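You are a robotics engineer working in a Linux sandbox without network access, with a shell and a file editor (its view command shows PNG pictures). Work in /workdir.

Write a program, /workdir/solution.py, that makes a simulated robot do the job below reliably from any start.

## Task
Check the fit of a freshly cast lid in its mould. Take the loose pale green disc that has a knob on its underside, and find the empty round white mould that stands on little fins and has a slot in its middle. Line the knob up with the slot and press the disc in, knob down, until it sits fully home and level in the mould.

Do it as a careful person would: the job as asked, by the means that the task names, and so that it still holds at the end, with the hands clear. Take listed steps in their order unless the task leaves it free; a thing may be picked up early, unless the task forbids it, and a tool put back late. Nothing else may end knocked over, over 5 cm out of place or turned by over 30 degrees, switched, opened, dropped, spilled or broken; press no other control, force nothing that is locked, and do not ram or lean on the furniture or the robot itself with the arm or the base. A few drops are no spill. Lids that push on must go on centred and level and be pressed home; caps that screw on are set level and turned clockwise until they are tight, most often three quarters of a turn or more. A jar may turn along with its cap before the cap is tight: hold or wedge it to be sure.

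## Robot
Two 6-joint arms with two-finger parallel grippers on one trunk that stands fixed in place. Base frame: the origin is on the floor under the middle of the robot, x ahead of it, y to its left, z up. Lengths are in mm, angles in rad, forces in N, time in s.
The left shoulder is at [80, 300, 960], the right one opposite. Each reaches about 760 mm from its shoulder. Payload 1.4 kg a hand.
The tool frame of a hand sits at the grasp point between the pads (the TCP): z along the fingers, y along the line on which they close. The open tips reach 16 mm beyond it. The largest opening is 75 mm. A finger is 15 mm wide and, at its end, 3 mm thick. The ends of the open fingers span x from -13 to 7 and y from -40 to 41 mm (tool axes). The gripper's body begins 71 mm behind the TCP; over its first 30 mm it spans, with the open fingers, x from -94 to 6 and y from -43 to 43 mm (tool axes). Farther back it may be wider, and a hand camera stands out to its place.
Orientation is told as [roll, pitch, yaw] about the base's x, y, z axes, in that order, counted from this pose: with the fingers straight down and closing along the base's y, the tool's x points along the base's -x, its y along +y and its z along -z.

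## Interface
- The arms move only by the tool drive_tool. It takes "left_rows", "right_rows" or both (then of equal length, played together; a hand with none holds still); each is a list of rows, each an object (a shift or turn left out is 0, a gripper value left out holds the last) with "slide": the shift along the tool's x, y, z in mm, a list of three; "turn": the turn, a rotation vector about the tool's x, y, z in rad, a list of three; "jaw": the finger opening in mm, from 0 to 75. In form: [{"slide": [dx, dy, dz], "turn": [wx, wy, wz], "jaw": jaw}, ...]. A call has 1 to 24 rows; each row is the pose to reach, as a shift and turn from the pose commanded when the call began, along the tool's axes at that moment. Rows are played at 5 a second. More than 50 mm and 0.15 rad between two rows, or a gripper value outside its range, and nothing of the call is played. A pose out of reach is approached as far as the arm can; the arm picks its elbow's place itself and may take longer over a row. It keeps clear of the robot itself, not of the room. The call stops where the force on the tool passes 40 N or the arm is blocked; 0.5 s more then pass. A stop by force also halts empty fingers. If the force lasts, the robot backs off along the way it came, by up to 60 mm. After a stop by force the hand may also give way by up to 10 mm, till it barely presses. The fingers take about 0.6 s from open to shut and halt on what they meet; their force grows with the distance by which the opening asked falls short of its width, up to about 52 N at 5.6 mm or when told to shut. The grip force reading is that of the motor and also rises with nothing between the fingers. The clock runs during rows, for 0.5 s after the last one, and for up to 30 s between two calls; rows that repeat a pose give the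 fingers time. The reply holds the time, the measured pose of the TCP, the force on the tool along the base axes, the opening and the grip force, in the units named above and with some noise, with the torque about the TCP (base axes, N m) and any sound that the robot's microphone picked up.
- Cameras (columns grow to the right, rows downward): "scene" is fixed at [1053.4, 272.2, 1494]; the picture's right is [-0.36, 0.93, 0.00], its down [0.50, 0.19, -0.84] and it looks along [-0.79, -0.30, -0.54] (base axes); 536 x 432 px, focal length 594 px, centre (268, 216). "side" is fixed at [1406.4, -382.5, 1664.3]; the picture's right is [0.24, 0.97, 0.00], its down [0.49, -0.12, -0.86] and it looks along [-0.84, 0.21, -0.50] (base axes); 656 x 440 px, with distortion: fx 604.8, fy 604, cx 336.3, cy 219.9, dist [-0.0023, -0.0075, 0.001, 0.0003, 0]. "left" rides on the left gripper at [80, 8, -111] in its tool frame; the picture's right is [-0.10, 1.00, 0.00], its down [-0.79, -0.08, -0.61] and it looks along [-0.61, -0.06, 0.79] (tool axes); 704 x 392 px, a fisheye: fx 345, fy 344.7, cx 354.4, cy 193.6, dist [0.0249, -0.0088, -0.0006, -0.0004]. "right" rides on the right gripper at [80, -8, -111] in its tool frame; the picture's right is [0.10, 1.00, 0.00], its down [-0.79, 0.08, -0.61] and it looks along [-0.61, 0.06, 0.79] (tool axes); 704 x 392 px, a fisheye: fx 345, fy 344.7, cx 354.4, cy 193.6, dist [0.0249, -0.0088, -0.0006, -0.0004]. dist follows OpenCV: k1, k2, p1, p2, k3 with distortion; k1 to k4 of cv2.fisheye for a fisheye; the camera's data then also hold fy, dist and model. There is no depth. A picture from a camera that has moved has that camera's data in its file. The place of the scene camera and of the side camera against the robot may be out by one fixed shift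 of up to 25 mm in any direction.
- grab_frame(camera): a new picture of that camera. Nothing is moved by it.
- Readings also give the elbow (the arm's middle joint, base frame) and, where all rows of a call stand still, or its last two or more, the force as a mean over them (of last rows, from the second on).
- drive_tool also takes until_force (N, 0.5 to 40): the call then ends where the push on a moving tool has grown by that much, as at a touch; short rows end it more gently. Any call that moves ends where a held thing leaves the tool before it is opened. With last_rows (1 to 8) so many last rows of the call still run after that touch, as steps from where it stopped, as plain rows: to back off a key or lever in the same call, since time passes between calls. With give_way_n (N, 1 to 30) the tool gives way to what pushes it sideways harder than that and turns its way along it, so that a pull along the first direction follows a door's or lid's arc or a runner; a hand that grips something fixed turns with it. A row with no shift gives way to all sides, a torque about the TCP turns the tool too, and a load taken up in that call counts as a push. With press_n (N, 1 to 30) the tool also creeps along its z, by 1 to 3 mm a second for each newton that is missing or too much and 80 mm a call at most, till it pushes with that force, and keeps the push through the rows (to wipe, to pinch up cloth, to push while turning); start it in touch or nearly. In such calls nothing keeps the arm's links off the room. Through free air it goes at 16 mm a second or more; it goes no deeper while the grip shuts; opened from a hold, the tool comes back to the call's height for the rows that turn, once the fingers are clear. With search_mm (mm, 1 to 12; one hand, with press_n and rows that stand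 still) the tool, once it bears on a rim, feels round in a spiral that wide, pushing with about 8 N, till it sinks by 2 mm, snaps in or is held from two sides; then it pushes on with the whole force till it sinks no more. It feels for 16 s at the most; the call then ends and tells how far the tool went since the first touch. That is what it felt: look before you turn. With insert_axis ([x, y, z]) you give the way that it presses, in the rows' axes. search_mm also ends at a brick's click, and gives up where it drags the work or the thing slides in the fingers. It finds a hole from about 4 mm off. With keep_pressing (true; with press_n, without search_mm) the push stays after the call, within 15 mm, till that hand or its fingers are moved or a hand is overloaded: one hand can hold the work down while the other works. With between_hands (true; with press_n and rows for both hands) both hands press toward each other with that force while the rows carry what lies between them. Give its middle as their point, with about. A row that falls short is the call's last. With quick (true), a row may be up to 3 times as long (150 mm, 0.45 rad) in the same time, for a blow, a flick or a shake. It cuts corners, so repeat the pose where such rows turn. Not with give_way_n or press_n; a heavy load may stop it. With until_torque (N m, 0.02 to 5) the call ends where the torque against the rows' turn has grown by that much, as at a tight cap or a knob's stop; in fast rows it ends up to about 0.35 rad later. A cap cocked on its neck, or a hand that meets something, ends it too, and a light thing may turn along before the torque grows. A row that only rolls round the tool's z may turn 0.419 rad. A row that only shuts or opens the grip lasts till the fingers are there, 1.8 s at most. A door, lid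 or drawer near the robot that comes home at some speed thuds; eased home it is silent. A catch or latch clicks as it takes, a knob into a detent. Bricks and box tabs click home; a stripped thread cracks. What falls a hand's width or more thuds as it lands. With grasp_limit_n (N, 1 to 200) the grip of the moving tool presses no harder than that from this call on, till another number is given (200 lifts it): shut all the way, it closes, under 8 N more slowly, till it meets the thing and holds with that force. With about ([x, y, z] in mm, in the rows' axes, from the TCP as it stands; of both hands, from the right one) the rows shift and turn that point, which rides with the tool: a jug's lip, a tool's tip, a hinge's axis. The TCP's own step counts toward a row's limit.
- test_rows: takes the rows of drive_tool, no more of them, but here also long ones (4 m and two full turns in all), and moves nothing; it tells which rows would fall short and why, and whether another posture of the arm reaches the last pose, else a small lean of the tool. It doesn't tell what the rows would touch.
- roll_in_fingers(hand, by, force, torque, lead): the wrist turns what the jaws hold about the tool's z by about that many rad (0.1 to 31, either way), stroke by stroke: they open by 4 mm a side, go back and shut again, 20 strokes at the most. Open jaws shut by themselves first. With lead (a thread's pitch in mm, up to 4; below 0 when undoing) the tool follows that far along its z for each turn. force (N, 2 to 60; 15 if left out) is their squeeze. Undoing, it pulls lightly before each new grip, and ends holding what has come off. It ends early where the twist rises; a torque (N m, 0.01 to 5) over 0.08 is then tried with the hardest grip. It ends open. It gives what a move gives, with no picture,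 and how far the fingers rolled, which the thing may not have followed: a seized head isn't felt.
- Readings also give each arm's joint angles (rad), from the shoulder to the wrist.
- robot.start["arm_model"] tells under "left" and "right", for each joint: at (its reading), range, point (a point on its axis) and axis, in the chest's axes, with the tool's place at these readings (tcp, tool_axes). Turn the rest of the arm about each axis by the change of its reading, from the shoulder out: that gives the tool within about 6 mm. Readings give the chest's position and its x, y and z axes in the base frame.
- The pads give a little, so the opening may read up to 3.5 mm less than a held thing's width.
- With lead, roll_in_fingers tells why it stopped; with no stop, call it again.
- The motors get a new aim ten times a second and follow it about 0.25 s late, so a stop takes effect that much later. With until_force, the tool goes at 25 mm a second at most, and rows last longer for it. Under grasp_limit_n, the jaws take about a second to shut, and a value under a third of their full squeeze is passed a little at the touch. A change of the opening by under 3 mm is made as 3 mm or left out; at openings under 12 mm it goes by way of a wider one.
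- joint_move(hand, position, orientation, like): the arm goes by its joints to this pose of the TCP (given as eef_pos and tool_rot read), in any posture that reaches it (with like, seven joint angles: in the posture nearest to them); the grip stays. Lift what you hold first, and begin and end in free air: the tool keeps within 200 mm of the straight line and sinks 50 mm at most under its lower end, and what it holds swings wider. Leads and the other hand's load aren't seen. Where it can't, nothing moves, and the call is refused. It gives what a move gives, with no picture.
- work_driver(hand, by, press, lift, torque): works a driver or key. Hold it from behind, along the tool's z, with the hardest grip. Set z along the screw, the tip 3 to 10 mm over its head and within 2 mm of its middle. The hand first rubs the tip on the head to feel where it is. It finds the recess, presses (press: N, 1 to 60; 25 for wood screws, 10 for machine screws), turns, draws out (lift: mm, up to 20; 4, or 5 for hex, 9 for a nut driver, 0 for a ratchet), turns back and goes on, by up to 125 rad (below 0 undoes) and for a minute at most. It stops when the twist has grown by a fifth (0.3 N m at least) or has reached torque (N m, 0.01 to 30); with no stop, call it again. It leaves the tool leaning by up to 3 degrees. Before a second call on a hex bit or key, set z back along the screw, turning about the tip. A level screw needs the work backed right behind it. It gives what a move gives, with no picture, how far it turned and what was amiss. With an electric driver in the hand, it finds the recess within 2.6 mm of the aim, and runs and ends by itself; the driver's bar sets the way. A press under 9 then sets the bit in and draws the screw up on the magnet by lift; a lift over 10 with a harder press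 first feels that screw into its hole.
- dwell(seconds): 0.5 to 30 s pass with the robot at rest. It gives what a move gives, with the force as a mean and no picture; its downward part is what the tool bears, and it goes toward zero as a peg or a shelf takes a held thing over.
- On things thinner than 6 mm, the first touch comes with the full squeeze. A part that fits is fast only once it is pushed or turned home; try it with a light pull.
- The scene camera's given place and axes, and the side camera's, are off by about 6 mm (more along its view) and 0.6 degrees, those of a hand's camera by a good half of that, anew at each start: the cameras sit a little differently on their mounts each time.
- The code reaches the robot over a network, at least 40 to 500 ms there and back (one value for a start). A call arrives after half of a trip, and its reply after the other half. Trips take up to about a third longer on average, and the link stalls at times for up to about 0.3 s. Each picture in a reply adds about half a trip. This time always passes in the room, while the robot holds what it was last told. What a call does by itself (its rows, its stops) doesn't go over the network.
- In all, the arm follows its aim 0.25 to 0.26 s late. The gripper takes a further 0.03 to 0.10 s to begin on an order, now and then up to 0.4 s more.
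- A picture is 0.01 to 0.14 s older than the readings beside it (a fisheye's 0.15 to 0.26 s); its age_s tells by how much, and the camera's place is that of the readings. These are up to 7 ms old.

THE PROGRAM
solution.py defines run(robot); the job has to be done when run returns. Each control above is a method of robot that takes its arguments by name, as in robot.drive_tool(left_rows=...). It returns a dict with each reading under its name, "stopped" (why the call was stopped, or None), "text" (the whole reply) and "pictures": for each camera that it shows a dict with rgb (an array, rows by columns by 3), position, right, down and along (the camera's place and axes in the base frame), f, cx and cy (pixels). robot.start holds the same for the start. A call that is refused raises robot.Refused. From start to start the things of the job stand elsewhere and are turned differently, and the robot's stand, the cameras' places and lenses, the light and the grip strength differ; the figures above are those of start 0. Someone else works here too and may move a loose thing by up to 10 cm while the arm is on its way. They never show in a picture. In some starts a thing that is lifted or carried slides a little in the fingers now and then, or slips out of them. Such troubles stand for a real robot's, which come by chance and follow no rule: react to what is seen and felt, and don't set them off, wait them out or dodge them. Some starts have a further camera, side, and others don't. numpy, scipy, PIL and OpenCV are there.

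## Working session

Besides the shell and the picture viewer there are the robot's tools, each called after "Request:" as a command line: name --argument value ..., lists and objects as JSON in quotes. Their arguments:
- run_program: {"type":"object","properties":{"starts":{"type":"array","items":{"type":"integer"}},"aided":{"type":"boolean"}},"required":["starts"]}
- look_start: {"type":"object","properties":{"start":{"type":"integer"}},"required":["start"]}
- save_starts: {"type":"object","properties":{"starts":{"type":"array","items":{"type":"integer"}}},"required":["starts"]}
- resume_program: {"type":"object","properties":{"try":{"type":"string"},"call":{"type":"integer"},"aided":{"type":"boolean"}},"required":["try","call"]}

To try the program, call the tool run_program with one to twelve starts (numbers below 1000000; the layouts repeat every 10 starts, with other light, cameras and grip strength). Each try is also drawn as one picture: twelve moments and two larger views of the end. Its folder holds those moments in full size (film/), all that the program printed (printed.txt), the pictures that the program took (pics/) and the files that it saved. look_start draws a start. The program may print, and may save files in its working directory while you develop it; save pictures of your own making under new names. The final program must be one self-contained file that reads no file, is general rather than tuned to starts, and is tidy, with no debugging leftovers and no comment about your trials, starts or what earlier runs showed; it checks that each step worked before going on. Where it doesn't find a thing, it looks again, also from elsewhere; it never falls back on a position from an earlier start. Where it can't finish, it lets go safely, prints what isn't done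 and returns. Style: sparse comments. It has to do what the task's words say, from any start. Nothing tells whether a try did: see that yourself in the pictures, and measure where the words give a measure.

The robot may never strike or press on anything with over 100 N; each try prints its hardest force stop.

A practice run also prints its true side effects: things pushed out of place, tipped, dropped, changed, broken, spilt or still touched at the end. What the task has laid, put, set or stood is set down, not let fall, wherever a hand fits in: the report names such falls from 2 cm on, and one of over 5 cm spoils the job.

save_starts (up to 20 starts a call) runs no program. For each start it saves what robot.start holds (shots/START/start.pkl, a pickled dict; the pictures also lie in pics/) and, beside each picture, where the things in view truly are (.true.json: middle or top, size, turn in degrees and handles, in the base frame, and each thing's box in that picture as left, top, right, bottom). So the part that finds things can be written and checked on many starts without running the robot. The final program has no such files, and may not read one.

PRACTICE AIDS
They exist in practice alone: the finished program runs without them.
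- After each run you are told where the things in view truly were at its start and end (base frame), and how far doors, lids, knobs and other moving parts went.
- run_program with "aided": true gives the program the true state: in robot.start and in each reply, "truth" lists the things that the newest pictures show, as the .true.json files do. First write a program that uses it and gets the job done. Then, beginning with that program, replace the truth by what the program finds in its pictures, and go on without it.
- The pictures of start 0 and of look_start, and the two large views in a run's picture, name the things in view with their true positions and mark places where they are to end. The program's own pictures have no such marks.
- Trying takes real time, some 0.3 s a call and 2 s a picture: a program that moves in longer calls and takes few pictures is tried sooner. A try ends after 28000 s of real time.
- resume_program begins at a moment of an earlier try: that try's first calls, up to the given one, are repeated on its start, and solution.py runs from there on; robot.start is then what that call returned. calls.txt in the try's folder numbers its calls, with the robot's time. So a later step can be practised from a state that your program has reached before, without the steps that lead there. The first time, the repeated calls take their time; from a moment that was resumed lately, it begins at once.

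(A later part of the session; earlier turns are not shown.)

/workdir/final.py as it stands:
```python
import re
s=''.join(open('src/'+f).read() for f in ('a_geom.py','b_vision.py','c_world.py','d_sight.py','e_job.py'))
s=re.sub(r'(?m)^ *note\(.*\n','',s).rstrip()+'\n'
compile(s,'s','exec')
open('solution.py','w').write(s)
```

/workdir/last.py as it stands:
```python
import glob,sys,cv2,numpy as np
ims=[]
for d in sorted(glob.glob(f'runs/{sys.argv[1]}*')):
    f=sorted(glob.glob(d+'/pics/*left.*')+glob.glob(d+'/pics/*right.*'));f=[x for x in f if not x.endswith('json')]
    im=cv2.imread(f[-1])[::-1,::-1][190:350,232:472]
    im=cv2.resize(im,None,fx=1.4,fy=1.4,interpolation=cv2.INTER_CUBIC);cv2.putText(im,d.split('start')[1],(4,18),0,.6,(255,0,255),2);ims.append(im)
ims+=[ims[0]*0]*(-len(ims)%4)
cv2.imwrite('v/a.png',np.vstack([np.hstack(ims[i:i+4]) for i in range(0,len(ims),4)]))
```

Request:
run_program --starts '[458,451,454,455,456,459,462,463]' --aided true

```text
start 458: the program ran to its end; ended at 288 s after 128 calls; force stops 0; side effects: none; picture: runs/040_start458/film.png
truly, at the start (base frame, mm): knobbed disc casting middle [481.0, -140.0, 913.0], turned 106.0 degrees; mould knob small top [444.0, 51.0, 930.0], turned 73.0 degrees; small finned lid mould middle [444.0, 51.0, 917.0], turned 73.0 degrees; mould drawer middle [553.0, 240.0, 775.0], slid to 0.0 (shut 0.0, open 360.0); ink pad middle [649.0, 355.0, 907.0], turned -90.0 degrees; thank-you card middle [655.0, 225.0, 900.0], turned -96.0 degrees; ink pad lid middle [722.0, 355.0, 903.0], turned to 180.0 degrees (shut 0.0, open 180.0); finishing drawer middle [553.0, -340.0, 775.0], slid to 0.0 (shut 0.0, open 360.0); gift box lid middle [675.0, 510.0, 910.0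], turned -87.0 degrees; vibrator switch middle [625.0, -620.0, 929.0], turned to -0.0 degrees (shut 0.0, open 50.0)
truly, at the end (base frame, mm): knobbed disc casting middle [444.0, 51.0, 922.0], turned 72.0 degrees; mould knob small top [444.0, 51.0, 930.0], turned 74.0 degrees; small finned lid mould middle [444.0, 51.0, 917.0], turned 74.0 degrees; mould drawer middle [553.0, 240.0, 775.0], slid to 0.0 (shut 0.0, open 360.0); finishing drawer middle [553.0, -340.0, 775.0], slid to 0.0 (shut 0.0, open 360.0); ink pad middle [649.0, 355.0, 907.0], turned -90.0 degrees; thank-you card middle [655.0, 225.0, 900.0], turned -96.0 degrees
truly, parts that move: mould drawer slides from 0 (shut) to 360 (open) mm: 0 at the start, 0 to 0 on the way, 0 at the end; ink pad lid turns from 0 (shut) to 180 (open) degrees: 180 at the start, 180 to 180 on the way, 180 at the end; finishing drawer slides from 0 (shut) to 360 (open) mm: 0 at the start, 0 to 0 on the way, 0 at the end; vibrator switch turns from 0 (shut) to 50 (open) degrees: -0 at the start, -0 to -0 on the way, -0 at the end; small candle wick turns from -85 (shut) to 68 (open) degrees: 0 at the start, 0 to 0 on the way, 0 at the end; large candle wick turns from -85 (shut) to 68 (open) degrees: 0 at the start, 0 to 0 on the way, 0 at the end
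Setback: staged drop
The disc sits home and level in the mould.

start 451: the program ran to its end; ended at 373 s after 156 calls; force stops 0; side effects: none; picture: runs/040_start451/film.png
truly, at the start (base frame, mm): knobbed disc casting middle [636.0, -148.0, 913.0], turned -138.0 degrees; mould knob small top [552.0, 138.0, 930.0], turned 171.0 degrees; small finned lid mould middle [552.0, 138.0, 917.0], turned 171.0 degrees; mould drawer middle [553.0, 290.0, 775.0], slid to 0.0 (shut 0.0, open 360.0); thank-you card middle [655.0, 275.0, 900.0], turned -96.0 degrees; ink pad middle [649.0, 405.0, 907.0], turned -90.0 degrees; vibrator switch middle [625.0, -570.0, 929.0], turned to -0.0 degrees (shut 0.0, open 50.0); vibration dial middle [627.0, -622.0, 934.0], turned to 0.0 degrees (shut 0.0, open 120.0); finishing drawer middle [553.0, -290.0, 775.0], slid to 0.0 (shut 0.0, open 360.0); ink pad lid middle [722.0, 405.0, 903.0], turned to 180.0 degrees (shut 0.0, open 180.0)
truly, at the end (base frame, mm): knobbed disc casting middle [553.0, 139.0, 922.0], turned 173.0 degrees; mould knob small top [553.0, 139.0, 930.0], turned 172.0 degrees; small finned lid mould middle [553.0, 139.0, 917.0], turned 172.0 degrees; mould drawer middle [553.0, 290.0, 775.0], slid to 0.0 (shut 0.0, open 360.0); finishing drawer middle [553.0, -290.0, 775.0], slid to 0.0 (shut 0.0, open 360.0); thank-you card middle [655.0, 275.0, 900.0], turned -96.0 degrees; ink pad middle [649.0, 405.0, 907.0], turned -90.0 degrees
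truly, parts that move: mould drawer slides from 0 (shut) to 360 (open) mm: 0 at the start, 0 to 0 on the way, 0 at the end; vibrator switch turns from 0 (shut) to 50 (open) degrees: -0 at the start, -0 to -0 on the way, -0 at the end; vibration dial turns from 0 (shut) to 120 (open) degrees: 0 at the start, 0 to 0 on the way, 0 at the end; finishing drawer slides from 0 (shut) to 360 (open) mm: 0 at the start, 0 to 0 on the way, 0 at the end; ink pad lid turns from 0 (shut) to 180 (open) degrees: 180 at the start, 180 to 180 on the way, 180 at the end; fourth pin of the small stand slides from -10 (shut) to 15 (open) mm: 0 at the start, 0 to 0 on the way, 0 at the end; first pin of the small stand slides from -10 (shut) to 15 (open) mm: 0 at the start, 0 to 0 on the way, 0 at the end; vibrating plate slides from -2 (shut) to 5 (open) mm: 0 at the start, 0 to 0 on the way, 0 at the end
Setback: staged drop
The disc sits home and level in the mould.

start 454: the program ran to its end; ended at 172 s after 84 calls; force stops 0; side effects: none; picture: runs/040_start454/film.png
truly, at the start (base frame, mm): knobbed disc casting middle [544.0, -61.0, 913.0], turned -62.0 degrees; mould knob small top [593.0, 141.0, 930.0], turned -90.0 degrees; small finned lid mould middle [593.0, 141.0, 917.0], turned -90.0 degrees; mould drawer middle [553.0, 290.0, 775.0], slid to 0.0 (shut 0.0, open 360.0); thank-you card middle [655.0, 275.0, 900.0], turned -96.0 degrees; ink pad middle [649.0, 405.0, 907.0], turned -90.0 degrees; vibrator switch middle [625.0, -570.0, 929.0], turned to -0.0 degrees (shut 0.0, open 50.0); vibration dial middle [627.0, -622.0, 934.0], turned to 0.0 degrees (shut 0.0, open 120.0); finishing drawer middle [553.0, -290.0, 775.0], slid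 to 0.0 (shut 0.0, open 360.0); ink pad lid middle [722.0, 405.0, 903.0], turned to 180.0 degrees (shut 0.0, open 180.0)
truly, at the end (base frame, mm): knobbed disc casting middle [592.0, 141.0, 922.0], turned -91.0 degrees; mould knob small top [593.0, 141.0, 930.0], turned -90.0 degrees; finishing drawer middle [553.0, -290.0, 775.0], slid to 0.0 (shut 0.0, open 360.0); small finned lid mould middle [593.0, 141.0, 917.0], turned -90.0 degrees; mould drawer middle [553.0, 290.0, 775.0], slid to 0.0 (shut 0.0, open 360.0); thank-you card middle [655.0, 275.0, 900.0], turned -96.0 degrees; ink pad middle [649.0, 405.0, 907.0], turned -90.0 degrees
truly, parts that move: mould drawer slides from 0 (shut) to 360 (open) mm: 0 at the start, 0 to 0 on the way, 0 at the end; vibrator switch turns from 0 (shut) to 50 (open) degrees: -0 at the start, -0 to -0 on the way, -0 at the end; vibration dial turns from 0 (shut) to 120 (open) degrees: 0 at the start, 0 to 0 on the way, 0 at the end; finishing drawer slides from 0 (shut) to 360 (open) mm: 0 at the start, 0 to 0 on the way, 0 at the end; ink pad lid turns from 0 (shut) to 180 (open) degrees: 180 at the start, 180 to 180 on the way, 180 at the end; large candle wick turns from -85 (shut) to 68 (open) degrees: 0 at the start, 0 to 0 on the way, 0 at the end; small candle wick turns from -85 (shut) to 68 (open) degrees: 0 at the start, 0 to 0 on the way, 0 at the end; small stand spiral plate turns from -25 (shut) to 40 (open) degrees: 0 at the start, 0 to 0 on the way, 0 at the end
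Setback: staged drop
The disc sits home and level in the mould.

start 455: the program ran to its end; ended at 502 s after 195 calls; force stops 0; side effects: none; picture: runs/040_start455/film.png
truly, at the start (base frame, mm): knobbed disc casting middle [559.0, -280.0, 913.0], turned 172.0 degrees; mould knob small top [582.0, 148.0, 930.0], turned -22.0 degrees; finishing drawer middle [603.0, -340.0, 775.0], slid to 0.0 (shut 0.0, open 360.0); small finned lid mould middle [582.0, 148.0, 917.0], turned -22.0 degrees; mould drawer middle [603.0, 240.0, 775.0], slid to 0.0 (shut 0.0, open 360.0); ink pad middle [699.0, 355.0, 907.0], turned -90.0 degrees; thank-you card middle [705.0, 225.0, 900.0], turned -96.0 degrees
truly, at the end (base frame, mm): knobbed disc casting middle [582.0, 148.0, 922.0], turned -20.0 degrees; mould knob small top [582.0, 148.0, 930.0], turned -22.0 degrees; small finned lid mould middle [582.0, 148.0, 917.0], turned -22.0 degrees; finishing drawer middle [603.0, -340.0, 775.0], slid to 0.0 (shut 0.0, open 360.0); mould drawer middle [603.0, 240.0, 775.0], slid to 0.0 (shut 0.0, open 360.0)
truly, parts that move: finishing drawer slides from 0 (shut) to 360 (open) mm: 0 at the start, 0 to 0 on the way, 0 at the end; mould drawer slides from 0 (shut) to 360 (open) mm: 0 at the start, 0 to 0 on the way, 0 at the end; ink pad lid turns from 0 (shut) to 180 (open) degrees: 180 at the start, 180 to 180 on the way, 180 at the end; vibrator switch turns from 0 (shut) to 50 (open) degrees: -0 at the start, -0 to -0 on the way, -0 at the end; vibrating plate slides from -2 (shut) to 5 (open) mm: 0 at the start, 0 to 0 on the way, 0 at the end; vibration dial turns from 0 (shut) to 120 (open) degrees: 0 at the start, 0 to 0 on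 the way, 0 at the end; large candle wick turns from -85 (shut) to 68 (open) degrees: 0 at the start, 0 to 0 on the way, 0 at the end; small stand spiral plate turns from -25 (shut) to 40 (open) degrees: 0 at the start, 0 to 0 on the way, 0 at the end
Setback: staged drop
The disc sits home and level in the mould.

start 456: the program ran to its end; ended at 266 s after 119 calls; force stops 0; side effects: none; picture: runs/040_start456/film.png
truly, at the start (base frame, mm): knobbed disc casting middle [498.0, -103.0, 913.0], turned -79.0 degrees; mould knob small top [598.0, 243.0, 930.0], turned -132.0 degrees; small finned lid mould middle [598.0, 243.0, 917.0], turned -132.0 degrees; mould drawer middle [603.0, 390.0, 775.0], slid to 0.0 (shut 0.0, open 360.0); finishing drawer middle [603.0, -190.0, 775.0], slid to 0.0 (shut 0.0, open 360.0); thank-you card middle [705.0, 375.0, 900.0], turned -96.0 degrees; vibrator switch middle [675.0, -470.0, 929.0], turned to -0.0 degrees (shut 0.0, open 50.0); vibration dial middle [677.0, -522.0, 934.0], turned to 0.0 degrees (shut 0.0, open 120.0); ink pad middle [699.0, 505.0, 907.0], turned -90.0 degrees
truly, at the end (base frame, mm): knobbed disc casting middle [599.0, 243.0, 922.0], turned -133.0 degrees; mould knob small top [598.0, 243.0, 930.0], turned -132.0 degrees; small finned lid mould middle [598.0, 243.0, 917.0], turned -132.0 degrees; finishing drawer middle [603.0, -190.0, 775.0], slid to 0.0 (shut 0.0, open 360.0); mould drawer middle [603.0, 390.0, 775.0], slid to 0.0 (shut 0.0, open 360.0); vibrator switch middle [675.0, -470.0, 929.0], turned to -0.0 degrees (shut 0.0, open 50.0)
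truly, parts that move: mould drawer slides from 0 (shut) to 360 (open) mm: 0 at the start, 0 to 0 on the way, 0 at the end; finishing drawer slides from 0 (shut) to 360 (open) mm: 0 at the start, 0 to 0 on the way, 0 at the end; vibrator switch turns from 0 (shut) to 50 (open) degrees: -0 at the start, -0 to -0 on the way, -0 at the end; vibration dial turns from 0 (shut) to 120 (open) degrees: 0 at the start, 0 to 0 on the way, 0 at the end; ink pad lid turns from 0 (shut) to 180 (open) degrees: 180 at the start, 180 to 180 on the way, 180 at the end; vibrating plate slides from -2 (shut) to 5 (open) mm: 0 at the start, 0 to 0 on the way, 0 at the end
Setback: staged drop
The disc sits home and level in the mould.

start 459: the program ran to its end; ended at 380 s after 169 calls; force stops 0; side effects: none; picture: runs/040_start459/film.png
truly, at the start (base frame, mm): knobbed disc casting middle [553.0, -107.0, 913.0], turned 77.0 degrees; mould knob small top [728.0, 65.0, 930.0], turned 82.0 degrees; finishing drawer middle [703.0, -390.0, 775.0], slid to 0.0 (shut 0.0, open 360.0); mould drawer middle [703.0, 190.0, 775.0], slid to 0.0 (shut 0.0, open 360.0); ink pad middle [799.0, 305.0, 907.0], turned -90.0 degrees; small finned lid mould middle [728.0, 65.0, 917.0], turned 82.0 degrees; thank-you card middle [805.0, 175.0, 900.0], turned -96.0 degrees
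truly, at the end (base frame, mm): knobbed disc casting middle [726.0, 67.0, 922.0], turned 84.0 degrees; mould knob small top [727.0, 67.0, 930.0], turned 85.0 degrees
truly, parts that move: finishing drawer slides from 0 (shut) to 360 (open) mm: 0 at the start, 0 to 0 on the way, 0 at the end; mould drawer slides from 0 (shut) to 360 (open) mm: 0 at the start, 0 to 0 on the way, 0 at the end; ink pad lid turns from 0 (shut) to 180 (open) degrees: 180 at the start, 180 to 180 on the way, 180 at the end; small stand spiral plate turns from -25 (shut) to 40 (open) degrees: 0 at the start, 0 to 0 on the way, 0 at the end; small candle wick turns from -85 (shut) to 68 (open) degrees: 0 at the start, 0 to 0 on the way, 0 at the end
Setback: the disc has moved
Setback: staged drop
The disc sits home and level in the mould.

start 462: the program ran to its end; ended at 373 s after 153 calls; force stops 0; side effects: none; picture: runs/040_start462/film.png
truly, at the start (base frame, mm): knobbed disc casting middle [587.0, -129.0, 913.0], turned -143.0 degrees; mould knob small top [583.0, 43.0, 930.0], turned -64.0 degrees; vibrator switch middle [625.0, -570.0, 929.0], turned to -0.0 degrees (shut 0.0, open 50.0); ink pad middle [649.0, 405.0, 907.0], turned -90.0 degrees; mould drawer middle [553.0, 290.0, 775.0], slid to 0.0 (shut 0.0, open 360.0)
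truly, at the end (base frame, mm): knobbed disc casting middle [582.0, 43.0, 922.0], turned -64.0 degrees; mould knob small top [583.0, 43.0, 930.0], turned -64.0 degrees; mould drawer middle [553.0, 290.0, 775.0], slid to 0.0 (shut 0.0, open 360.0); finishing drawer middle [553.0, -290.0, 775.0], slid to 0.0 (shut 0.0, open 360.0); thank-you card middle [655.0, 275.0, 900.0], turned -96.0 degrees; ink pad middle [649.0, 405.0, 907.0], turned -90.0 degrees; small finned lid mould middle [583.0, 43.0, 917.0], turned -64.0 degrees
truly, parts that move: vibrator switch turns from 0 (shut) to 50 (open) degrees: -0 at the start, -0 to -0 on the way, -0 at the end; mould drawer slides from 0 (shut) to 360 (open) mm: 0 at the start, 0 to 0 on the way, 0 at the end; finishing drawer slides from 0 (shut) to 360 (open) mm: 0 at the start, 0 to 0 on the way, 0 at the end; ink pad lid turns from 0 (shut) to 180 (open) degrees: 180 at the start, 180 to 180 on the way, 180 at the end; small candle wick turns from -85 (shut) to 68 (open) degrees: 0 at the start, 0 to 0 on the way, 0 at the end; large candle wick turns from -85 (shut) to 68 (open) degrees: 0 at the start, 0 to 0 on the way, 0 at the end
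Setback: the disc has moved
Setback: staged drop
The disc sits home and level in the mould.

start 463: the program ran to its end; ended at 392 s after 176 calls; force stops 0; side effects: none; picture: runs/040_start463/film.png
truly, at the start (base frame, mm): knobbed disc casting middle [561.0, -104.0, 913.0], turned -34.0 degrees; mould knob small top [677.0, 41.0, 930.0], turned -175.0 degrees; finishing drawer middle [703.0, -390.0, 775.0], slid to 0.0 (shut 0.0, open 360.0); mould drawer middle [703.0, 190.0, 775.0], slid to 0.0 (shut 0.0, open 360.0); small finned lid mould middle [677.0, 41.0, 917.0], turned -175.0 degrees; ink pad middle [799.0, 305.0, 907.0], turned -90.0 degrees; thank-you card middle [805.0, 175.0, 900.0], turned -96.0 degrees
truly, at the end (base frame, mm): knobbed disc casting middle [671.0, 43.0, 922.0], turned 2.0 degrees; mould knob small top [671.0, 42.0, 930.0], turned -177.0 degrees
truly, parts that move: finishing drawer slides from 0 (shut) to 360 (open) mm: 0 at the start, 0 to 0 on the way, 0 at the end; mould drawer slides from 0 (shut) to 360 (open) mm: 0 at the start, 0 to 0 on the way, 0 at the end; ink pad lid turns from 0 (shut) to 180 (open) degrees: 180 at the start, 180 to 180 on the way, 180 at the end; small stand spiral plate turns from -25 (shut) to 40 (open) degrees: 0 at the start, 0 to 0 on the way, 0 at the end; small candle wick turns from -85 (shut) to 68 (open) degrees: 0 at the start, 0 to 0 on the way, 0 at the end; fourth pin of the small stand slides from -10 (shut) to 15 (open) mm: 0 at the start, 0 to 0 on the way, 0 at the end
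Setback: staged drop
The disc sits home and level in the mould.
```

```bash
cd /workdir && python3 ev.py 040
```

```text
040_start451 157 rel 23 slid 26 side 41:MOVED12/t45 43:SB[staged drop] 65:MOVED10/t34 146:rele(922,0) 152:pres
040_start454 85 rel 10 slid 12 side 53:SB[staged drop] 75:rele(922,0) 81:pres
040_start455 196 rel 7 slid 18 side 44:stoo(913,0) 77:SB[staged drop] 108:righ 150:stoo(913,0) 186:rele(922,0) 192:pres
040_start456 120 rel 13 slid 19 side 14:MOVED63/t34 48:stoo(913,0) 81:SB[staged drop] 109:rele(922,0) 115:pres
040_start458 129 rel 4 slid 11 side 41:SB[staged drop] 88:stoo(913,0) 118:rele(922,0) 124:pres
040_start459 170 rel 6 slid 12 side 20:MOVED60/t34 49:draw 75:SB[the disc has moved] 101:stoo(913,0) 136:SB[staged drop] 150:rele(922,0) 156:pres 163:MOVED100/t0 166:retu
040_start462 154 rel 10 slid 16 side 18:MOVED106/t34 52:SB[the disc has moved] 90:stoo(913,0) 116:SB[staged drop] 138:rele(924,4) 144:nudg 149:pres
040_start463 177 rel 4 slid 11 side 41:draw 87:SB[staged drop] 130:stoo(913,0) 159:rele(922,0) 165:pres 171:MOVED43/t0 173:retu
```

```bash
cd /workdir && grep -E "REL|SETBACK|spin|option|approach" runs/040_start451/notes.txt | cut -c1-220 | tail -45
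```

```text
15 spin 0.00 0.00 False
17 spin 123.15 12.64 False
20 spin 132.04 23.02 True
24 option left -100000.00 here -304.42 direct -74.00 stand 24.50 [ 0. -6.]
24 option right 37.88 here 1.54 direct 6.64 stand 22.74 [300.  58.]
27 spin 131.30 39.03 True
27 approach 20 [  4.02   0.32 -57.15   0.01   0.35   0.2 ] TRUTH [636.0, -148.0, 913.0] 132.0 0 | [552.0, 138.0, 930.0] 81.0
29 approach 0 [ -1.22   1.38 -20.26   0.11   0.14   0.11] TRUTH [636.0, -148.0, 913.0] 132.0 0 | [552.0, 138.0, 930.0] 81.0
31 approach 0 [-4.13 -0.06  1.26 -0.21 -0.47 -0.37] TRUTH [636.0, -148.0, 913.0] 132.0 0 | [552.0, 138.0, 930.0] 81.0
33 approach 0 [-1.15  0.42 -1.01  0.06  0.7   0.46] TRUTH [636.0, -148.0, 913.0] 132.0 0 | [552.0, 138.0, 930.0] 81.0
43 SETBACK staged drop TRUTH [523.0, 139.0, 946.0] 77.0 45 | [553.0, 139.0, 930.0] 81.0
82 spin 75.35 21.64 False
84 spin 75.39 33.40 True
87 spin 76.16 48.26 True
87 option left 54.76 here 15.00 direct 12.76 stand 22.74 [260.  58.]
87 option right -100000.00 here -375.82 direct -181.96 stand 18.70 [ 0. -6.]
90 spin 76.62 59.59 True
90 approach 20 [ -3.19   0.57 -57.01  -0.12  -0.39  -0.22] TRUTH [528.0, 140.0, 942.0] 78.0 34 | [553.0, 139.0, 930.0] 81.0
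92 approach 0 [  1.1   -0.21 -17.28   0.15   0.24   0.31] TRUTH [528.0, 140.0, 942.0] 78.0 34 | [553.0, 139.0, 930.0] 81.0
94 approach 0 [-1.53  0.42  1.13 -0.2  -0.18  0.29] TRUTH [528.0, 140.0, 942.0] 78.0 34 | [553.0, 139.0, 930.0] 81.0
100 REL tip [ 6.2  47.99  6.98] [ 1.3  -0.38 -0.15] TRUTH [507.0, 153.0, 955.0] 80.0 2 | [553.0, 139.0, 930.0] 81.0
102 REL tip [ 1.37 -0.56  6.33] [ 0.01 -1.63  0.11] TRUTH [553.0, 140.0, 954.0] 80.0 1 | [553.0, 139.0, 930.0] 81.0
104 REL tip [-1.37  1.39  0.11] [ 1.32  0.04 -0.27] TRUTH [552.0, 138.0, 948.0] 80.0 2 | [553.0, 139.0, 930.0] 81.0
106 REL tip [-1.12  1.    0.32] [ 0.83  1.23 -1.07] TRUTH [552.0, 139.0, 948.0] 80.0 1 | [553.0, 139.0, 930.0] 81.0
108 REL tip [-0.23  0.8   0.41] [ 0.79  1.15 -1.29] TRUTH [552.0, 139.0, 948.0] 80.0 1 | [553.0, 139.0, 930.0] 81.0
110 REL tip [0.42 0.59 0.51] [ 0.7   1.17 -3.07] TRUTH [553.0, 140.0, 948.0] 80.0 1 | [553.0, 139.0, 930.0] 81.0
112 REL tip [-0.92 -0.55  1.67] [-0.26  1.29 -3.42] TRUTH [553.0, 139.0, 949.0] 80.0 1 | [553.0, 139.0, 930.0] 81.0
114 REL tip [0.8  0.94 0.26] [ 0.86  0.99 -3.42] TRUTH [552.0, 140.0, 948.0] 80.0 1 | [553.0, 139.0, 930.0] 81.0
116 REL tip [-0.4   0.35  0.96] [ 0.61  1.08 -3.93] TRUTH [553.0, 139.0, 949.0] 80.0 1 | [553.0, 139.0, 930.0] 81.0
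118 REL tip [-0.19  0.96  0.42] [ 0.88  0.99 -4.03] TRUTH [552.0, 139.0, 948.0] 80.0 1 | [553.0, 139.0, 930.0] 81.0
120 REL tip [-0.36  1.25 -0.36] [ 0.94  1.1  -4.09] TRUTH [552.0, 140.0, 947.0] 80.0 1 | [553.0, 139.0, 930.0] 81.0
122 REL tip [ 0.42  0.88 -4.68] [ 1.87 -0.32 -4.91] TRUTH [553.0, 139.0, 942.0] 80.0 2 | [553.0, 139.0, 930.0] 81.0
124 REL tip [ 0.04  0.53 -0.19] [ 0.76  1.05 -5.07] TRUTH [553.0, 140.0, 947.0] 80.0 1 | [553.0, 139.0, 930.0] 81.0
126 REL tip [ 1.1  -0.12 -0.64] [-0.33  0.01  0.42] TRUTH [553.0, 140.0, 947.0] 85.0 1 | [553.0, 139.0, 930.0] 81.0
128 REL tip [ 0.35 -0.07 -0.69] [-0.27  0.13  0.48] TRUTH [553.0, 140.0, 947.0] 85.0 1 | [553.0, 139.0, 930.0] 81.0
130 REL tip [  1.1    0.32 -10.84] [ 1.79 -1.4   0.51] TRUTH [553.0, 140.0, 937.0] 85.0 2 | [553.0, 139.0, 930.0] 81.0
132 REL tip [ 0.65 -1.31 -9.83] [-2.34 -0.25  0.05] TRUTH [553.0, 140.0, 936.0] 85.0 2 | [553.0, 139.0, 930.0] 81.0
134 REL tip [  0.48  -1.17 -10.05] [-2.28 -0.33  0.12] TRUTH [553.0, 140.0, 936.0] 85.0 2 | [553.0, 139.0, 930.0] 81.0
136 REL tip [  0.51  -1.27 -10.36] [-2.17 -0.33  0.06] TRUTH [553.0, 140.0, 936.0] 85.0 2 | [553.0, 139.0, 930.0] 81.0
138 REL tip [  0.51  -1.24 -10.66] [-2.11 -0.35 -0.05] TRUTH [553.0, 140.0, 935.0] 85.0 2 | [553.0, 139.0, 930.0] 81.0
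140 REL tip [  0.54  -1.29 -11.07] [-2.04 -0.32  0.44] TRUTH [553.0, 140.0, 935.0] 85.0 2 | [553.0, 139.0, 930.0] 81.0
142 REL tip [  0.43  -1.21 -12.14] [-1.97 -0.4   0.19] TRUTH [553.0, 140.0, 934.0] 85.0 2 | [553.0, 139.0, 930.0] 81.0
144 REL tip [  0.49  -1.14 -12.52] [-1.93 -0.44  0.11] TRUTH [553.0, 140.0, 933.0] 85.0 2 | [553.0, 139.0, 930.0] 82.0
```

```bash
cd /workdir && python3 final.py; awk 'length>120' solution.py; grep -n "note\|truth\|pickle\|open(" solution.py; wc solution.py; python3 -m pyflakes solution.py 2>&1 | head; cp solution.py final_b.py
```

```text
 1537  9547 73476 solution.py
python3.13: No module named pyflakes
```

Request:
run_program --starts '[20010,20121,20232,20343,20454,20565,20676,20787,20898,20909]'

```text
start 20010: the program ran to its end; ended at 156 s after 83 calls; force stops 0; side effects: none; picture: runs/041_start20010/film.png
truly, at the start (base frame, mm): knobbed disc casting middle [475.0, -160.0, 913.0], turned 179.0 degrees; mould knob small top [546.0, 5.0, 930.0], turned 124.0 degrees; ink pad middle [649.0, 305.0, 907.0], turned -90.0 degrees; mould drawer middle [553.0, 190.0, 775.0], slid to 0.0 (shut 0.0, open 360.0); thank-you card middle [655.0, 175.0, 900.0], turned -96.0 degrees; small finned lid mould middle [546.0, 5.0, 917.0], turned 124.0 degrees; finishing drawer middle [553.0, -390.0, 775.0], slid to 0.0 (shut 0.0, open 360.0); gift box lid middle [675.0, 460.0, 910.0], turned -87.0 degrees; ink pad lid middle [722.0, 305.0, 903.0], turned to 180.0 degrees (shut 0.0, open 180.0)
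truly, at the end (base frame, mm): knobbed disc casting middle [546.0, 5.0, 922.0], turned 126.0 degrees; mould knob small top [546.0, 5.0, 930.0], turned 124.0 degrees; mould drawer middle [553.0, 190.0, 775.0], slid to 0.0 (shut 0.0, open 360.0); ink pad middle [649.0, 305.0, 907.0], turned -90.0 degrees; finishing drawer middle [553.0, -390.0, 775.0], slid to 0.0 (shut 0.0, open 360.0); small finned lid mould middle [546.0, 5.0, 917.0], turned 124.0 degrees; thank-you card middle [655.0, 175.0, 900.0], turned -96.0 degrees
truly, parts that move: mould drawer slides from 0 (shut) to 360 (open) mm: 0 at the start, 0 to 0 on the way, 0 at the end; finishing drawer slides from 0 (shut) to 360 (open) mm: 0 at the start, 0 to 0 on the way, 0 at the end; ink pad lid turns from 0 (shut) to 180 (open) degrees: 180 at the start, 180 to 180 on the way, 180 at the end; large candle wick turns from -85 (shut) to 68 (open) degrees: 0 at the start, 0 to 0 on the way, 0 at the end; first pin of the small stand slides from -10 (shut) to 15 (open) mm: 0 at the start, 0 to 0 on the way, 0 at the end
The disc sits home and level in the mould.

start 20121: the program ran to its end; ended at 138 s after 63 calls; force stops 0; side effects: none; picture: runs/041_start20121/film.png
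truly, at the start (base frame, mm): knobbed disc casting middle [636.0, -148.0, 913.0], turned -138.0 degrees; mould knob small top [552.0, 138.0, 930.0], turned 171.0 degrees; small finned lid mould middle [552.0, 138.0, 917.0], turned 171.0 degrees; mould drawer middle [553.0, 290.0, 775.0], slid to 0.0 (shut 0.0, open 360.0); thank-you card middle [655.0, 275.0, 900.0], turned -96.0 degrees; ink pad middle [649.0, 405.0, 907.0], turned -90.0 degrees; vibrator switch middle [625.0, -570.0, 929.0], turned to -0.0 degrees (shut 0.0, open 50.0); vibration dial middle [627.0, -622.0, 934.0], turned to 0.0 degrees (shut 0.0, open 120.0); finishing drawer middle [553.0, -290.0, 775.0], slid to 0.0 (shut 0.0, open 360.0); ink pad lid middle [722.0, 405.0, 903.0], turned to 180.0 degrees (shut 0.0, open 180.0)
truly, at the end (base frame, mm): knobbed disc casting middle [552.0, 138.0, 922.0], turned 172.0 degrees; mould knob small top [552.0, 138.0, 930.0], turned 171.0 degrees; small finned lid mould middle [552.0, 138.0, 917.0], turned 171.0 degrees; mould drawer middle [553.0, 290.0, 775.0], slid to 0.0 (shut 0.0, open 360.0); finishing drawer middle [553.0, -290.0, 775.0], slid to 0.0 (shut 0.0, open 360.0); thank-you card middle [655.0, 275.0, 900.0], turned -96.0 degrees; ink pad middle [649.0, 405.0, 907.0], turned -90.0 degrees
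truly, parts that move: mould drawer slides from 0 (shut) to 360 (open) mm: 0 at the start, 0 to 0 on the way, 0 at the end; vibrator switch turns from 0 (shut) to 50 (open) degrees: -0 at the start, -0 to -0 on the way, -0 at the end; vibration dial turns from 0 (shut) to 120 (open) degrees: 0 at the start, 0 to 0 on the way, 0 at the end; finishing drawer slides from 0 (shut) to 360 (open) mm: 0 at the start, 0 to 0 on the way, 0 at the end; ink pad lid turns from 0 (shut) to 180 (open) degrees: 180 at the start, 180 to 180 on the way, 180 at the end; fourth pin of the small stand slides from -10 (shut) to 15 (open) mm: 0 at the start, 0 to 0 on the way, 0 at the end; first pin of the small stand slides from -10 (shut) to 15 (open) mm: 0 at the start, 0 to 0 on the way, 0 at the end; vibrating plate slides from -2 (shut) to 5 (open) mm: 0 at the start, 0 to 0 on the way, 0 at the end
The disc sits home and level in the mould.

start 20232: the program ran to its end; ended at 132 s after 67 calls; force stops 0; side effects: none; picture: runs/041_start20232/film.png
truly, at the start (base frame, mm): knobbed disc casting middle [587.0, -129.0, 913.0], turned -143.0 degrees; mould knob small top [583.0, 43.0, 930.0], turned -64.0 degrees; vibrator switch middle [625.0, -570.0, 929.0], turned to -0.0 degrees (shut 0.0, open 50.0); ink pad middle [649.0, 405.0, 907.0], turned -90.0 degrees; mould drawer middle [553.0, 290.0, 775.0], slid to 0.0 (shut 0.0, open 360.0)
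truly, at the end (base frame, mm): knobbed disc casting middle [583.0, 43.0, 922.0], turned -64.0 degrees; mould knob small top [583.0, 43.0, 930.0], turned -64.0 degrees; mould drawer middle [553.0, 290.0, 775.0], slid to 0.0 (shut 0.0, open 360.0); finishing drawer middle [553.0, -290.0, 775.0], slid to 0.0 (shut 0.0, open 360.0); thank-you card middle [655.0, 275.0, 900.0], turned -96.0 degrees; ink pad middle [649.0, 405.0, 907.0], turned -90.0 degrees; small finned lid mould middle [583.0, 43.0, 917.0], turned -64.0 degrees
truly, parts that move: vibrator switch turns from 0 (shut) to 50 (open) degrees: -0 at the start, -0 to -0 on the way, -0 at the end; mould drawer slides from 0 (shut) to 360 (open) mm: 0 at the start, 0 to 0 on the way, 0 at the end; finishing drawer slides from 0 (shut) to 360 (open) mm: 0 at the start, 0 to 0 on the way, 0 at the end; ink pad lid turns from 0 (shut) to 180 (open) degrees: 180 at the start, 180 to 180 on the way, 180 at the end; vibrating plate slides from -2 (shut) to 5 (open) mm: 0 at the start, 0 to 0 on the way, 0 at the end; small candle wick turns from -85 (shut) to 68 (open) degrees: 0 at the start, 0 to 0 on the way, 0 at the end; first pin of the small stand slides from -10 (shut) to 15 (open) mm: 0 at the start, 0 to 0 on the way, 0 at the end; large candle wick turns from -85 (shut) to 68 (open) degrees: 0 at the start, 0 to 0 on the way, 0 at the end
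The disc sits home and level in the mould.

start 20343: the program ran to its end; ended at 307 s after 136 calls; force stops 0; side effects: none; picture: runs/041_start20343/film.png
truly, at the start (base frame, mm): knobbed disc casting middle [561.0, -104.0, 913.0], turned -34.0 degrees; mould knob small top [677.0, 41.0, 930.0], turned -175.0 degrees; finishing drawer middle [703.0, -390.0, 775.0], slid to 0.0 (shut 0.0, open 360.0); mould drawer middle [703.0, 190.0, 775.0], slid to 0.0 (shut 0.0, open 360.0); small finned lid mould middle [677.0, 41.0, 917.0], turned -175.0 degrees; ink pad middle [799.0, 305.0, 907.0], turned -90.0 degrees; thank-you card middle [805.0, 175.0, 900.0], turned -96.0 degrees
truly, at the end (base frame, mm): knobbed disc casting middle [669.0, 44.0, 922.0], turned 2.0 degrees; mould knob small top [670.0, 44.0, 930.0], turned -178.0 degrees
truly, parts that move: finishing drawer slides from 0 (shut) to 360 (open) mm: 0 at the start, 0 to 0 on the way, 0 at the end; mould drawer slides from 0 (shut) to 360 (open) mm: 0 at the start, 0 to 0 on the way, 0 at the end; ink pad lid turns from 0 (shut) to 180 (open) degrees: 180 at the start, 180 to 180 on the way, 180 at the end; small candle wick turns from -85 (shut) to 68 (open) degrees: 0 at the start, 0 to 0 on the way, 0 at the end; fourth pin of the small stand slides from -10 (shut) to 15 (open) mm: 0 at the start, 0 to 0 on the way, 0 at the end; kitchen scale tare button slides from 0 (shut) to 2 (open) mm: -0 at the start, -0 to -0 on the way, -0 at the end; small stand spiral plate turns from -25 (shut) to 40 (open) degrees: 0 at the start, 0 to 0 on the way, 0 at the end
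The disc sits home and level in the mould.

start 20454: the program ran to its end; ended at 250 s after 110 calls; force stops 0; side effects: none; picture: runs/041_start20454/film.png
truly, at the start (base frame, mm): knobbed disc casting middle [544.0, -61.0, 913.0], turned -62.0 degrees; mould knob small top [593.0, 141.0, 930.0], turned -90.0 degrees; small finned lid mould middle [593.0, 141.0, 917.0], turned -90.0 degrees; mould drawer middle [553.0, 290.0, 775.0], slid to 0.0 (shut 0.0, open 360.0); thank-you card middle [655.0, 275.0, 900.0], turned -96.0 degrees; ink pad middle [649.0, 405.0, 907.0], turned -90.0 degrees; vibrator switch middle [625.0, -570.0, 929.0], turned to -0.0 degrees (shut 0.0, open 50.0); vibration dial middle [627.0, -622.0, 934.0], turned to 0.0 degrees (shut 0.0, open 120.0); finishing drawer middle [553.0, -290.0, 775.0], slid to 0.0 (shut 0.0, open 360.0); ink pad lid middle [722.0, 405.0, 903.0], turned to 180.0 degrees (shut 0.0, open 180.0)
truly, at the end (base frame, mm): knobbed disc casting middle [593.0, 141.0, 922.0], turned -90.0 degrees; mould knob small top [593.0, 141.0, 930.0], turned -90.0 degrees; finishing drawer middle [553.0, -290.0, 775.0], slid to 0.0 (shut 0.0, open 360.0); small finned lid mould middle [593.0, 141.0, 917.0], turned -90.0 degrees; mould drawer middle [553.0, 290.0, 775.0], slid to 0.0 (shut 0.0, open 360.0); thank-you card middle [655.0, 275.0, 900.0], turned -96.0 degrees; ink pad middle [649.0, 405.0, 907.0], turned -90.0 degrees; vibrator switch middle [625.0, -570.0, 929.0], turned to -0.0 degrees (shut 0.0, open 50.0)
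truly, parts that move: mould drawer slides from 0 (shut) to 360 (open) mm: 0 at the start, 0 to 0 on the way, 0 at the end; vibrator switch turns from 0 (shut) to 50 (open) degrees: -0 at the start, -0 to -0 on the way, -0 at the end; vibration dial turns from 0 (shut) to 120 (open) degrees: 0 at the start, 0 to 0 on the way, 0 at the end; finishing drawer slides from 0 (shut) to 360 (open) mm: 0 at the start, 0 to 0 on the way, 0 at the end; ink pad lid turns from 0 (shut) to 180 (open) degrees: 180 at the start, 180 to 180 on the way, 180 at the end; large candle wick turns from -85 (shut) to 68 (open) degrees: 0 at the start, 0 to 0 on the way, 0 at the end; small candle wick turns from -85 (shut) to 68 (open) degrees: 0 at the start, 0 to 0 on the way, 0 at the end; first pin of the small stand slides from -10 (shut) to 15 (open) mm: 0 at the start, 0 to 0 on the way, 0 at the end
The disc sits home and level in the mould.

start 20565: the program ran to its end; ended at 267 s after 99 calls; force stops 0; side effects: none; picture: runs/041_start20565/film.png
truly, at the start (base frame, mm): knobbed disc casting middle [559.0, -280.0, 913.0], turned 172.0 degrees; mould knob small top [582.0, 148.0, 930.0], turned -22.0 degrees; finishing drawer middle [603.0, -340.0, 775.0], slid to 0.0 (shut 0.0, open 360.0); small finned lid mould middle [582.0, 148.0, 917.0], turned -22.0 degrees; mould drawer middle [603.0, 240.0, 775.0], slid to 0.0 (shut 0.0, open 360.0); ink pad middle [699.0, 355.0, 907.0], turned -90.0 degrees; thank-you card middle [705.0, 225.0, 900.0], turned -96.0 degrees
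truly, at the end (base frame, mm): knobbed disc casting middle [582.0, 148.0, 922.0], turned -20.0 degrees; mould knob small top [582.0, 148.0, 930.0], turned -22.0 degrees; small finned lid mould middle [582.0, 148.0, 917.0], turned -22.0 degrees; finishing drawer middle [603.0, -340.0, 775.0], slid to 0.0 (shut 0.0, open 360.0); mould drawer middle [603.0, 240.0, 775.0], slid to 0.0 (shut 0.0, open 360.0)
truly, parts that move: finishing drawer slides from 0 (shut) to 360 (open) mm: 0 at the start, 0 to 0 on the way, 0 at the end; mould drawer slides from 0 (shut) to 360 (open) mm: 0 at the start, 0 to 0 on the way, 0 at the end; small candle wick turns from -85 (shut) to 68 (open) degrees: 0 at the start, 0 to 0 on the way, 0 at the end; ink pad lid turns from 0 (shut) to 180 (open) degrees: 180 at the start, 180 to 180 on the way, 180 at the end; vibrator switch turns from 0 (shut) to 50 (open) degrees: -0 at the start, -0 to -0 on the way, -0 at the end; vibrating plate slides from -2 (shut) to 5 (open) mm: 0 at the start, 0 to 0 on the way, 0 at the end; vibration dial turns from 0 (shut) to 120 (open) degrees: 0 at the start, 0 to 0 on the way, 0 at the end; large candle wick turns from -85 (shut) to 68 (open) degrees: 0 at the start, 0 to 0 on the way, 0 at the end
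The disc sits home and level in the mould.

start 20676: the program ran to its end; ended at 208 s after 81 calls; force stops 0; side effects: none; picture: runs/041_start20676/film.png
truly, at the start (base frame, mm): knobbed disc casting middle [498.0, -103.0, 913.0], turned -79.0 degrees; mould knob small top [598.0, 243.0, 930.0], turned -132.0 degrees; small finned lid mould middle [598.0, 243.0, 917.0], turned -132.0 degrees; mould drawer middle [603.0, 390.0, 775.0], slid to 0.0 (shut 0.0, open 360.0); finishing drawer middle [603.0, -190.0, 775.0], slid to 0.0 (shut 0.0, open 360.0); thank-you card middle [705.0, 375.0, 900.0], turned -96.0 degrees; vibrator switch middle [675.0, -470.0, 929.0], turned to -0.0 degrees (shut 0.0, open 50.0); vibration dial middle [677.0, -522.0, 934.0], turned to 0.0 degrees (shut 0.0, open 120.0); ink pad middle [699.0, 505.0, 907.0], turned -90.0 degrees
truly, at the end (base frame, mm): knobbed disc casting middle [598.0, 243.0, 922.0], turned -132.0 degrees; mould knob small top [598.0, 243.0, 930.0], turned -132.0 degrees; small finned lid mould middle [598.0, 243.0, 917.0], turned -132.0 degrees; finishing drawer middle [603.0, -190.0, 775.0], slid to 0.0 (shut 0.0, open 360.0); mould drawer middle [603.0, 390.0, 775.0], slid to 0.0 (shut 0.0, open 360.0); vibrator switch middle [675.0, -470.0, 929.0], turned to -0.0 degrees (shut 0.0, open 50.0)
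truly, parts that move: mould drawer slides from 0 (shut) to 360 (open) mm: 0 at the start, 0 to 0 on the way, 0 at the end; finishing drawer slides from 0 (shut) to 360 (open) mm: 0 at the start, 0 to 0 on the way, 0 at the end; vibrator switch turns from 0 (shut) to 50 (open) degrees: -0 at the start, -0 to -0 on the way, -0 at the end; vibration dial turns from 0 (shut) to 120 (open) degrees: 0 at the start, 0 to 0 on the way, 0 at the end; ink pad lid turns from 0 (shut) to 180 (open) degrees: 180 at the start, 180 to 180 on the way, 180 at the end; fourth pin of the small stand slides from -10 (shut) to 15 (open) mm: 0 at the start, 0 to 0 on the way, 0 at the end; first pin of the small stand slides from -10 (shut) to 15 (open) mm: 0 at the start, 0 to 0 on the way, 0 at the end; vibrating plate slides from -2 (shut) to 5 (open) mm: 0 at the start, 0 to 0 on the way, 0 at the end
The disc sits home and level in the mould.

start 20787: the program ran to its end; ended at 151 s after 73 calls; force stops 0; side effects: none; picture: runs/041_start20787/film.png
truly, at the start (base frame, mm): knobbed disc casting middle [604.0, -153.0, 913.0], turned -155.0 degrees; mould knob small top [604.0, 35.0, 930.0], turned 145.0 degrees; finishing drawer middle [603.0, -340.0, 775.0], slid to 0.0 (shut 0.0, open 360.0); mould drawer middle [603.0, 240.0, 775.0], slid to 0.0 (shut 0.0, open 360.0); ink pad middle [699.0, 355.0, 907.0], turned -90.0 degrees; small finned lid mould middle [604.0, 35.0, 917.0], turned 145.0 degrees; thank-you card middle [705.0, 225.0, 900.0], turned -96.0 degrees
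truly, at the end (base frame, mm): knobbed disc casting middle [603.0, 35.0, 922.0], turned 147.0 degrees; mould knob small top [604.0, 35.0, 930.0], turned 146.0 degrees; finishing drawer middle [603.0, -340.0, 775.0], slid to 0.0 (shut 0.0, open 360.0); mould drawer middle [603.0, 240.0, 775.0], slid to 0.0 (shut 0.0, open 360.0); small finned lid mould middle [604.0, 35.0, 917.0], turned 146.0 degrees; ink pad middle [699.0, 355.0, 907.0], turned -90.0 degrees
truly, parts that move: finishing drawer slides from 0 (shut) to 360 (open) mm: 0 at the start, 0 to 0 on the way, 0 at the end; mould drawer slides from 0 (shut) to 360 (open) mm: 0 at the start, 0 to 0 on the way, 0 at the end; small candle wick turns from -85 (shut) to 68 (open) degrees: 0 at the start, 0 to 0 on the way, 0 at the end; ink pad lid turns from 0 (shut) to 180 (open) degrees: 180 at the start, 180 to 180 on the way, 180 at the end; large candle wick turns from -85 (shut) to 68 (open) degrees: 0 at the start, 0 to 0 on the way, 0 at the end; fourth pin of the small stand slides from -10 (shut) to 15 (open) mm: 0 at the start, 0 to 0 on the way, 0 at the end; vibrator switch turns from 0 (shut) to 50 (open) degrees: -0 at the start, -0 to -0 on the way, -0 at the end; first pin of the small stand slides from -10 (shut) to 15 (open) mm: 0 at the start, 0 to 0 on the way, 0 at the end
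The disc sits home and level in the mould.

start 20898: the program ran to its end; ended at 132 s after 71 calls; force stops 0; side effects: none; picture: runs/041_start20898/film.png
truly, at the start (base frame, mm): knobbed disc casting middle [481.0, -140.0, 913.0], turned 106.0 degrees; mould knob small top [444.0, 51.0, 930.0], turned 73.0 degrees; small finned lid mould middle [444.0, 51.0, 917.0], turned 73.0 degrees; mould drawer middle [553.0, 240.0, 775.0], slid to 0.0 (shut 0.0, open 360.0); ink pad middle [649.0, 355.0, 907.0], turned -90.0 degrees; thank-you card middle [655.0, 225.0, 900.0], turned -96.0 degrees; ink pad lid middle [722.0, 355.0, 903.0], turned to 180.0 degrees (shut 0.0, open 180.0); finishing drawer middle [553.0, -340.0, 775.0], slid to 0.0 (shut 0.0, open 360.0); gift box lid middle [675.0, 510.0, 910.0], turned -87.0 degrees; vibrator switch middle [625.0, -620.0, 929.0], turned to -0.0 degrees (shut 0.0, open 50.0)
truly, at the end (base frame, mm): knobbed disc casting middle [444.0, 51.0, 922.0], turned 73.0 degrees; mould knob small top [444.0, 51.0, 930.0], turned 73.0 degrees; small finned lid mould middle [444.0, 51.0, 917.0], turned 73.0 degrees; mould drawer middle [553.0, 240.0, 775.0], slid to 0.0 (shut 0.0, open 360.0); finishing drawer middle [553.0, -340.0, 775.0], slid to 0.0 (shut 0.0, open 360.0); ink pad middle [649.0, 355.0, 907.0], turned -90.0 degrees; thank-you card middle [655.0, 225.0, 900.0], turned -96.0 degrees
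truly, parts that move: mould drawer slides from 0 (shut) to 360 (open) mm: 0 at the start, 0 to 0 on the way, 0 at the end; ink pad lid turns from 0 (shut) to 180 (open) degrees: 180 at the start, 180 to 180 on the way, 180 at the end; finishing drawer slides from 0 (shut) to 360 (open) mm: 0 at the start, 0 to 0 on the way, 0 at the end; vibrator switch turns from 0 (shut) to 50 (open) degrees: -0 at the start, -0 to -0 on the way, -0 at the end; fourth pin of the small stand slides from -10 (shut) to 15 (open) mm: 0 at the start, 0 to 0 on the way, 0 at the end
The disc sits home and level in the mould.

start 20909: the program ran to its end; ended at 420 s after 176 calls; force stops 0; side effects: none; picture: runs/041_start20909/film.png
truly, at the start (base frame, mm): knobbed disc casting middle [553.0, -107.0, 913.0], turned 77.0 degrees; mould knob small top [728.0, 65.0, 930.0], turned 82.0 degrees; finishing drawer middle [703.0, -390.0, 775.0], slid to 0.0 (shut 0.0, open 360.0); mould drawer middle [703.0, 190.0, 775.0], slid to 0.0 (shut 0.0, open 360.0); ink pad middle [799.0, 305.0, 907.0], turned -90.0 degrees; small finned lid mould middle [728.0, 65.0, 917.0], turned 82.0 degrees; thank-you card middle [805.0, 175.0, 900.0], turned -96.0 degrees
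truly, at the end (base frame, mm): knobbed disc casting middle [719.0, 71.0, 922.0], turned 85.0 degrees; mould knob small top [720.0, 71.0, 930.0], turned 85.0 degrees
truly, parts that move: finishing drawer slides from 0 (shut) to 360 (open) mm: 0 at the start, 0 to 0 on the way, 0 at the end; mould drawer slides from 0 (shut) to 360 (open) mm: 0 at the start, 0 to 0 on the way, 0 at the end; ink pad lid turns from 0 (shut) to 180 (open) degrees: 180 at the start, 180 to 180 on the way, 180 at the end; small stand spiral plate turns from -25 (shut) to 40 (open) degrees: 0 at the start, 0 to 0 on the way, 0 at the end; fourth pin of the small stand slides from -10 (shut) to 15 (open) mm: 0 at the start, 0 to 0 on the way, 0 at the end
Setback: the left arm was stopped: stopped in row 10 (left hand): the held thing left the tool; the commanded pose is now the measured one
Setback: the mould has moved
The disc sits home and level in the mould.
```

```bash
cd /workdir && python3 last.py 041 && cat runs/041_start20909/calls.txt | sed -n 55,110p | cut -c1-170
```

```text
55 140.9 s drive_tool
56 141.0 s grab_frame
57 145.2 s drive_tool
58 145.4 s grab_frame
59 147.9 s drive_tool
60 153.4 s drive_tool
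61 156.3 s drive_tool
62 160.9 s drive_tool
63 161.1 s grab_frame
64 167.1 s drive_tool
65 167.3 s grab_frame
66 173.7 s drive_tool
67 176.0 s drive_tool
68 176.1 s grab_frame
69 181.3 s drive_tool
70 181.5 s grab_frame
71 187.8 s drive_tool
72 190.1 s drive_tool
73 190.2 s grab_frame
74 196.6 s drive_tool
75 202.0 s drive_tool
76 204.7 s drive_tool
77 204.8 s grab_frame
78 211.2 s drive_tool
79 213.5 s drive_tool
80 219.0 s drive_tool
81 220.9 s drive_tool
82 221.2 s grab_frame
83 226.2 s drive_tool
84 226.4 s grab_frame
85 229.5 s drive_tool
86 229.6 s grab_frame
87 232.1 s drive_tool
88 232.3 s grab_frame
89 234.2 s drive_tool
90 234.3 s grab_frame
91 236.7 s drive_tool
92 236.8 s grab_frame
93 241.7 s drive_tool
94 243.4 s drive_tool
95 245.5 s drive_tool
96 251.0 s drive_tool
97 252.1 s drive_tool
98 252.3 s grab_frame
99 258.4 s drive_tool
100 259.9 s drive_tool
101 264.3 s drive_tool
102 264.5 s grab_frame
103 270.4 s drive_tool
104 270.6 s grab_frame
105 276.9 s drive_tool
106 279.2 s drive_tool
107 279.4 s grab_frame
108 280.4 s grab_frame
109 280.7 s grab_frame
110 286.3 s drive_tool
```

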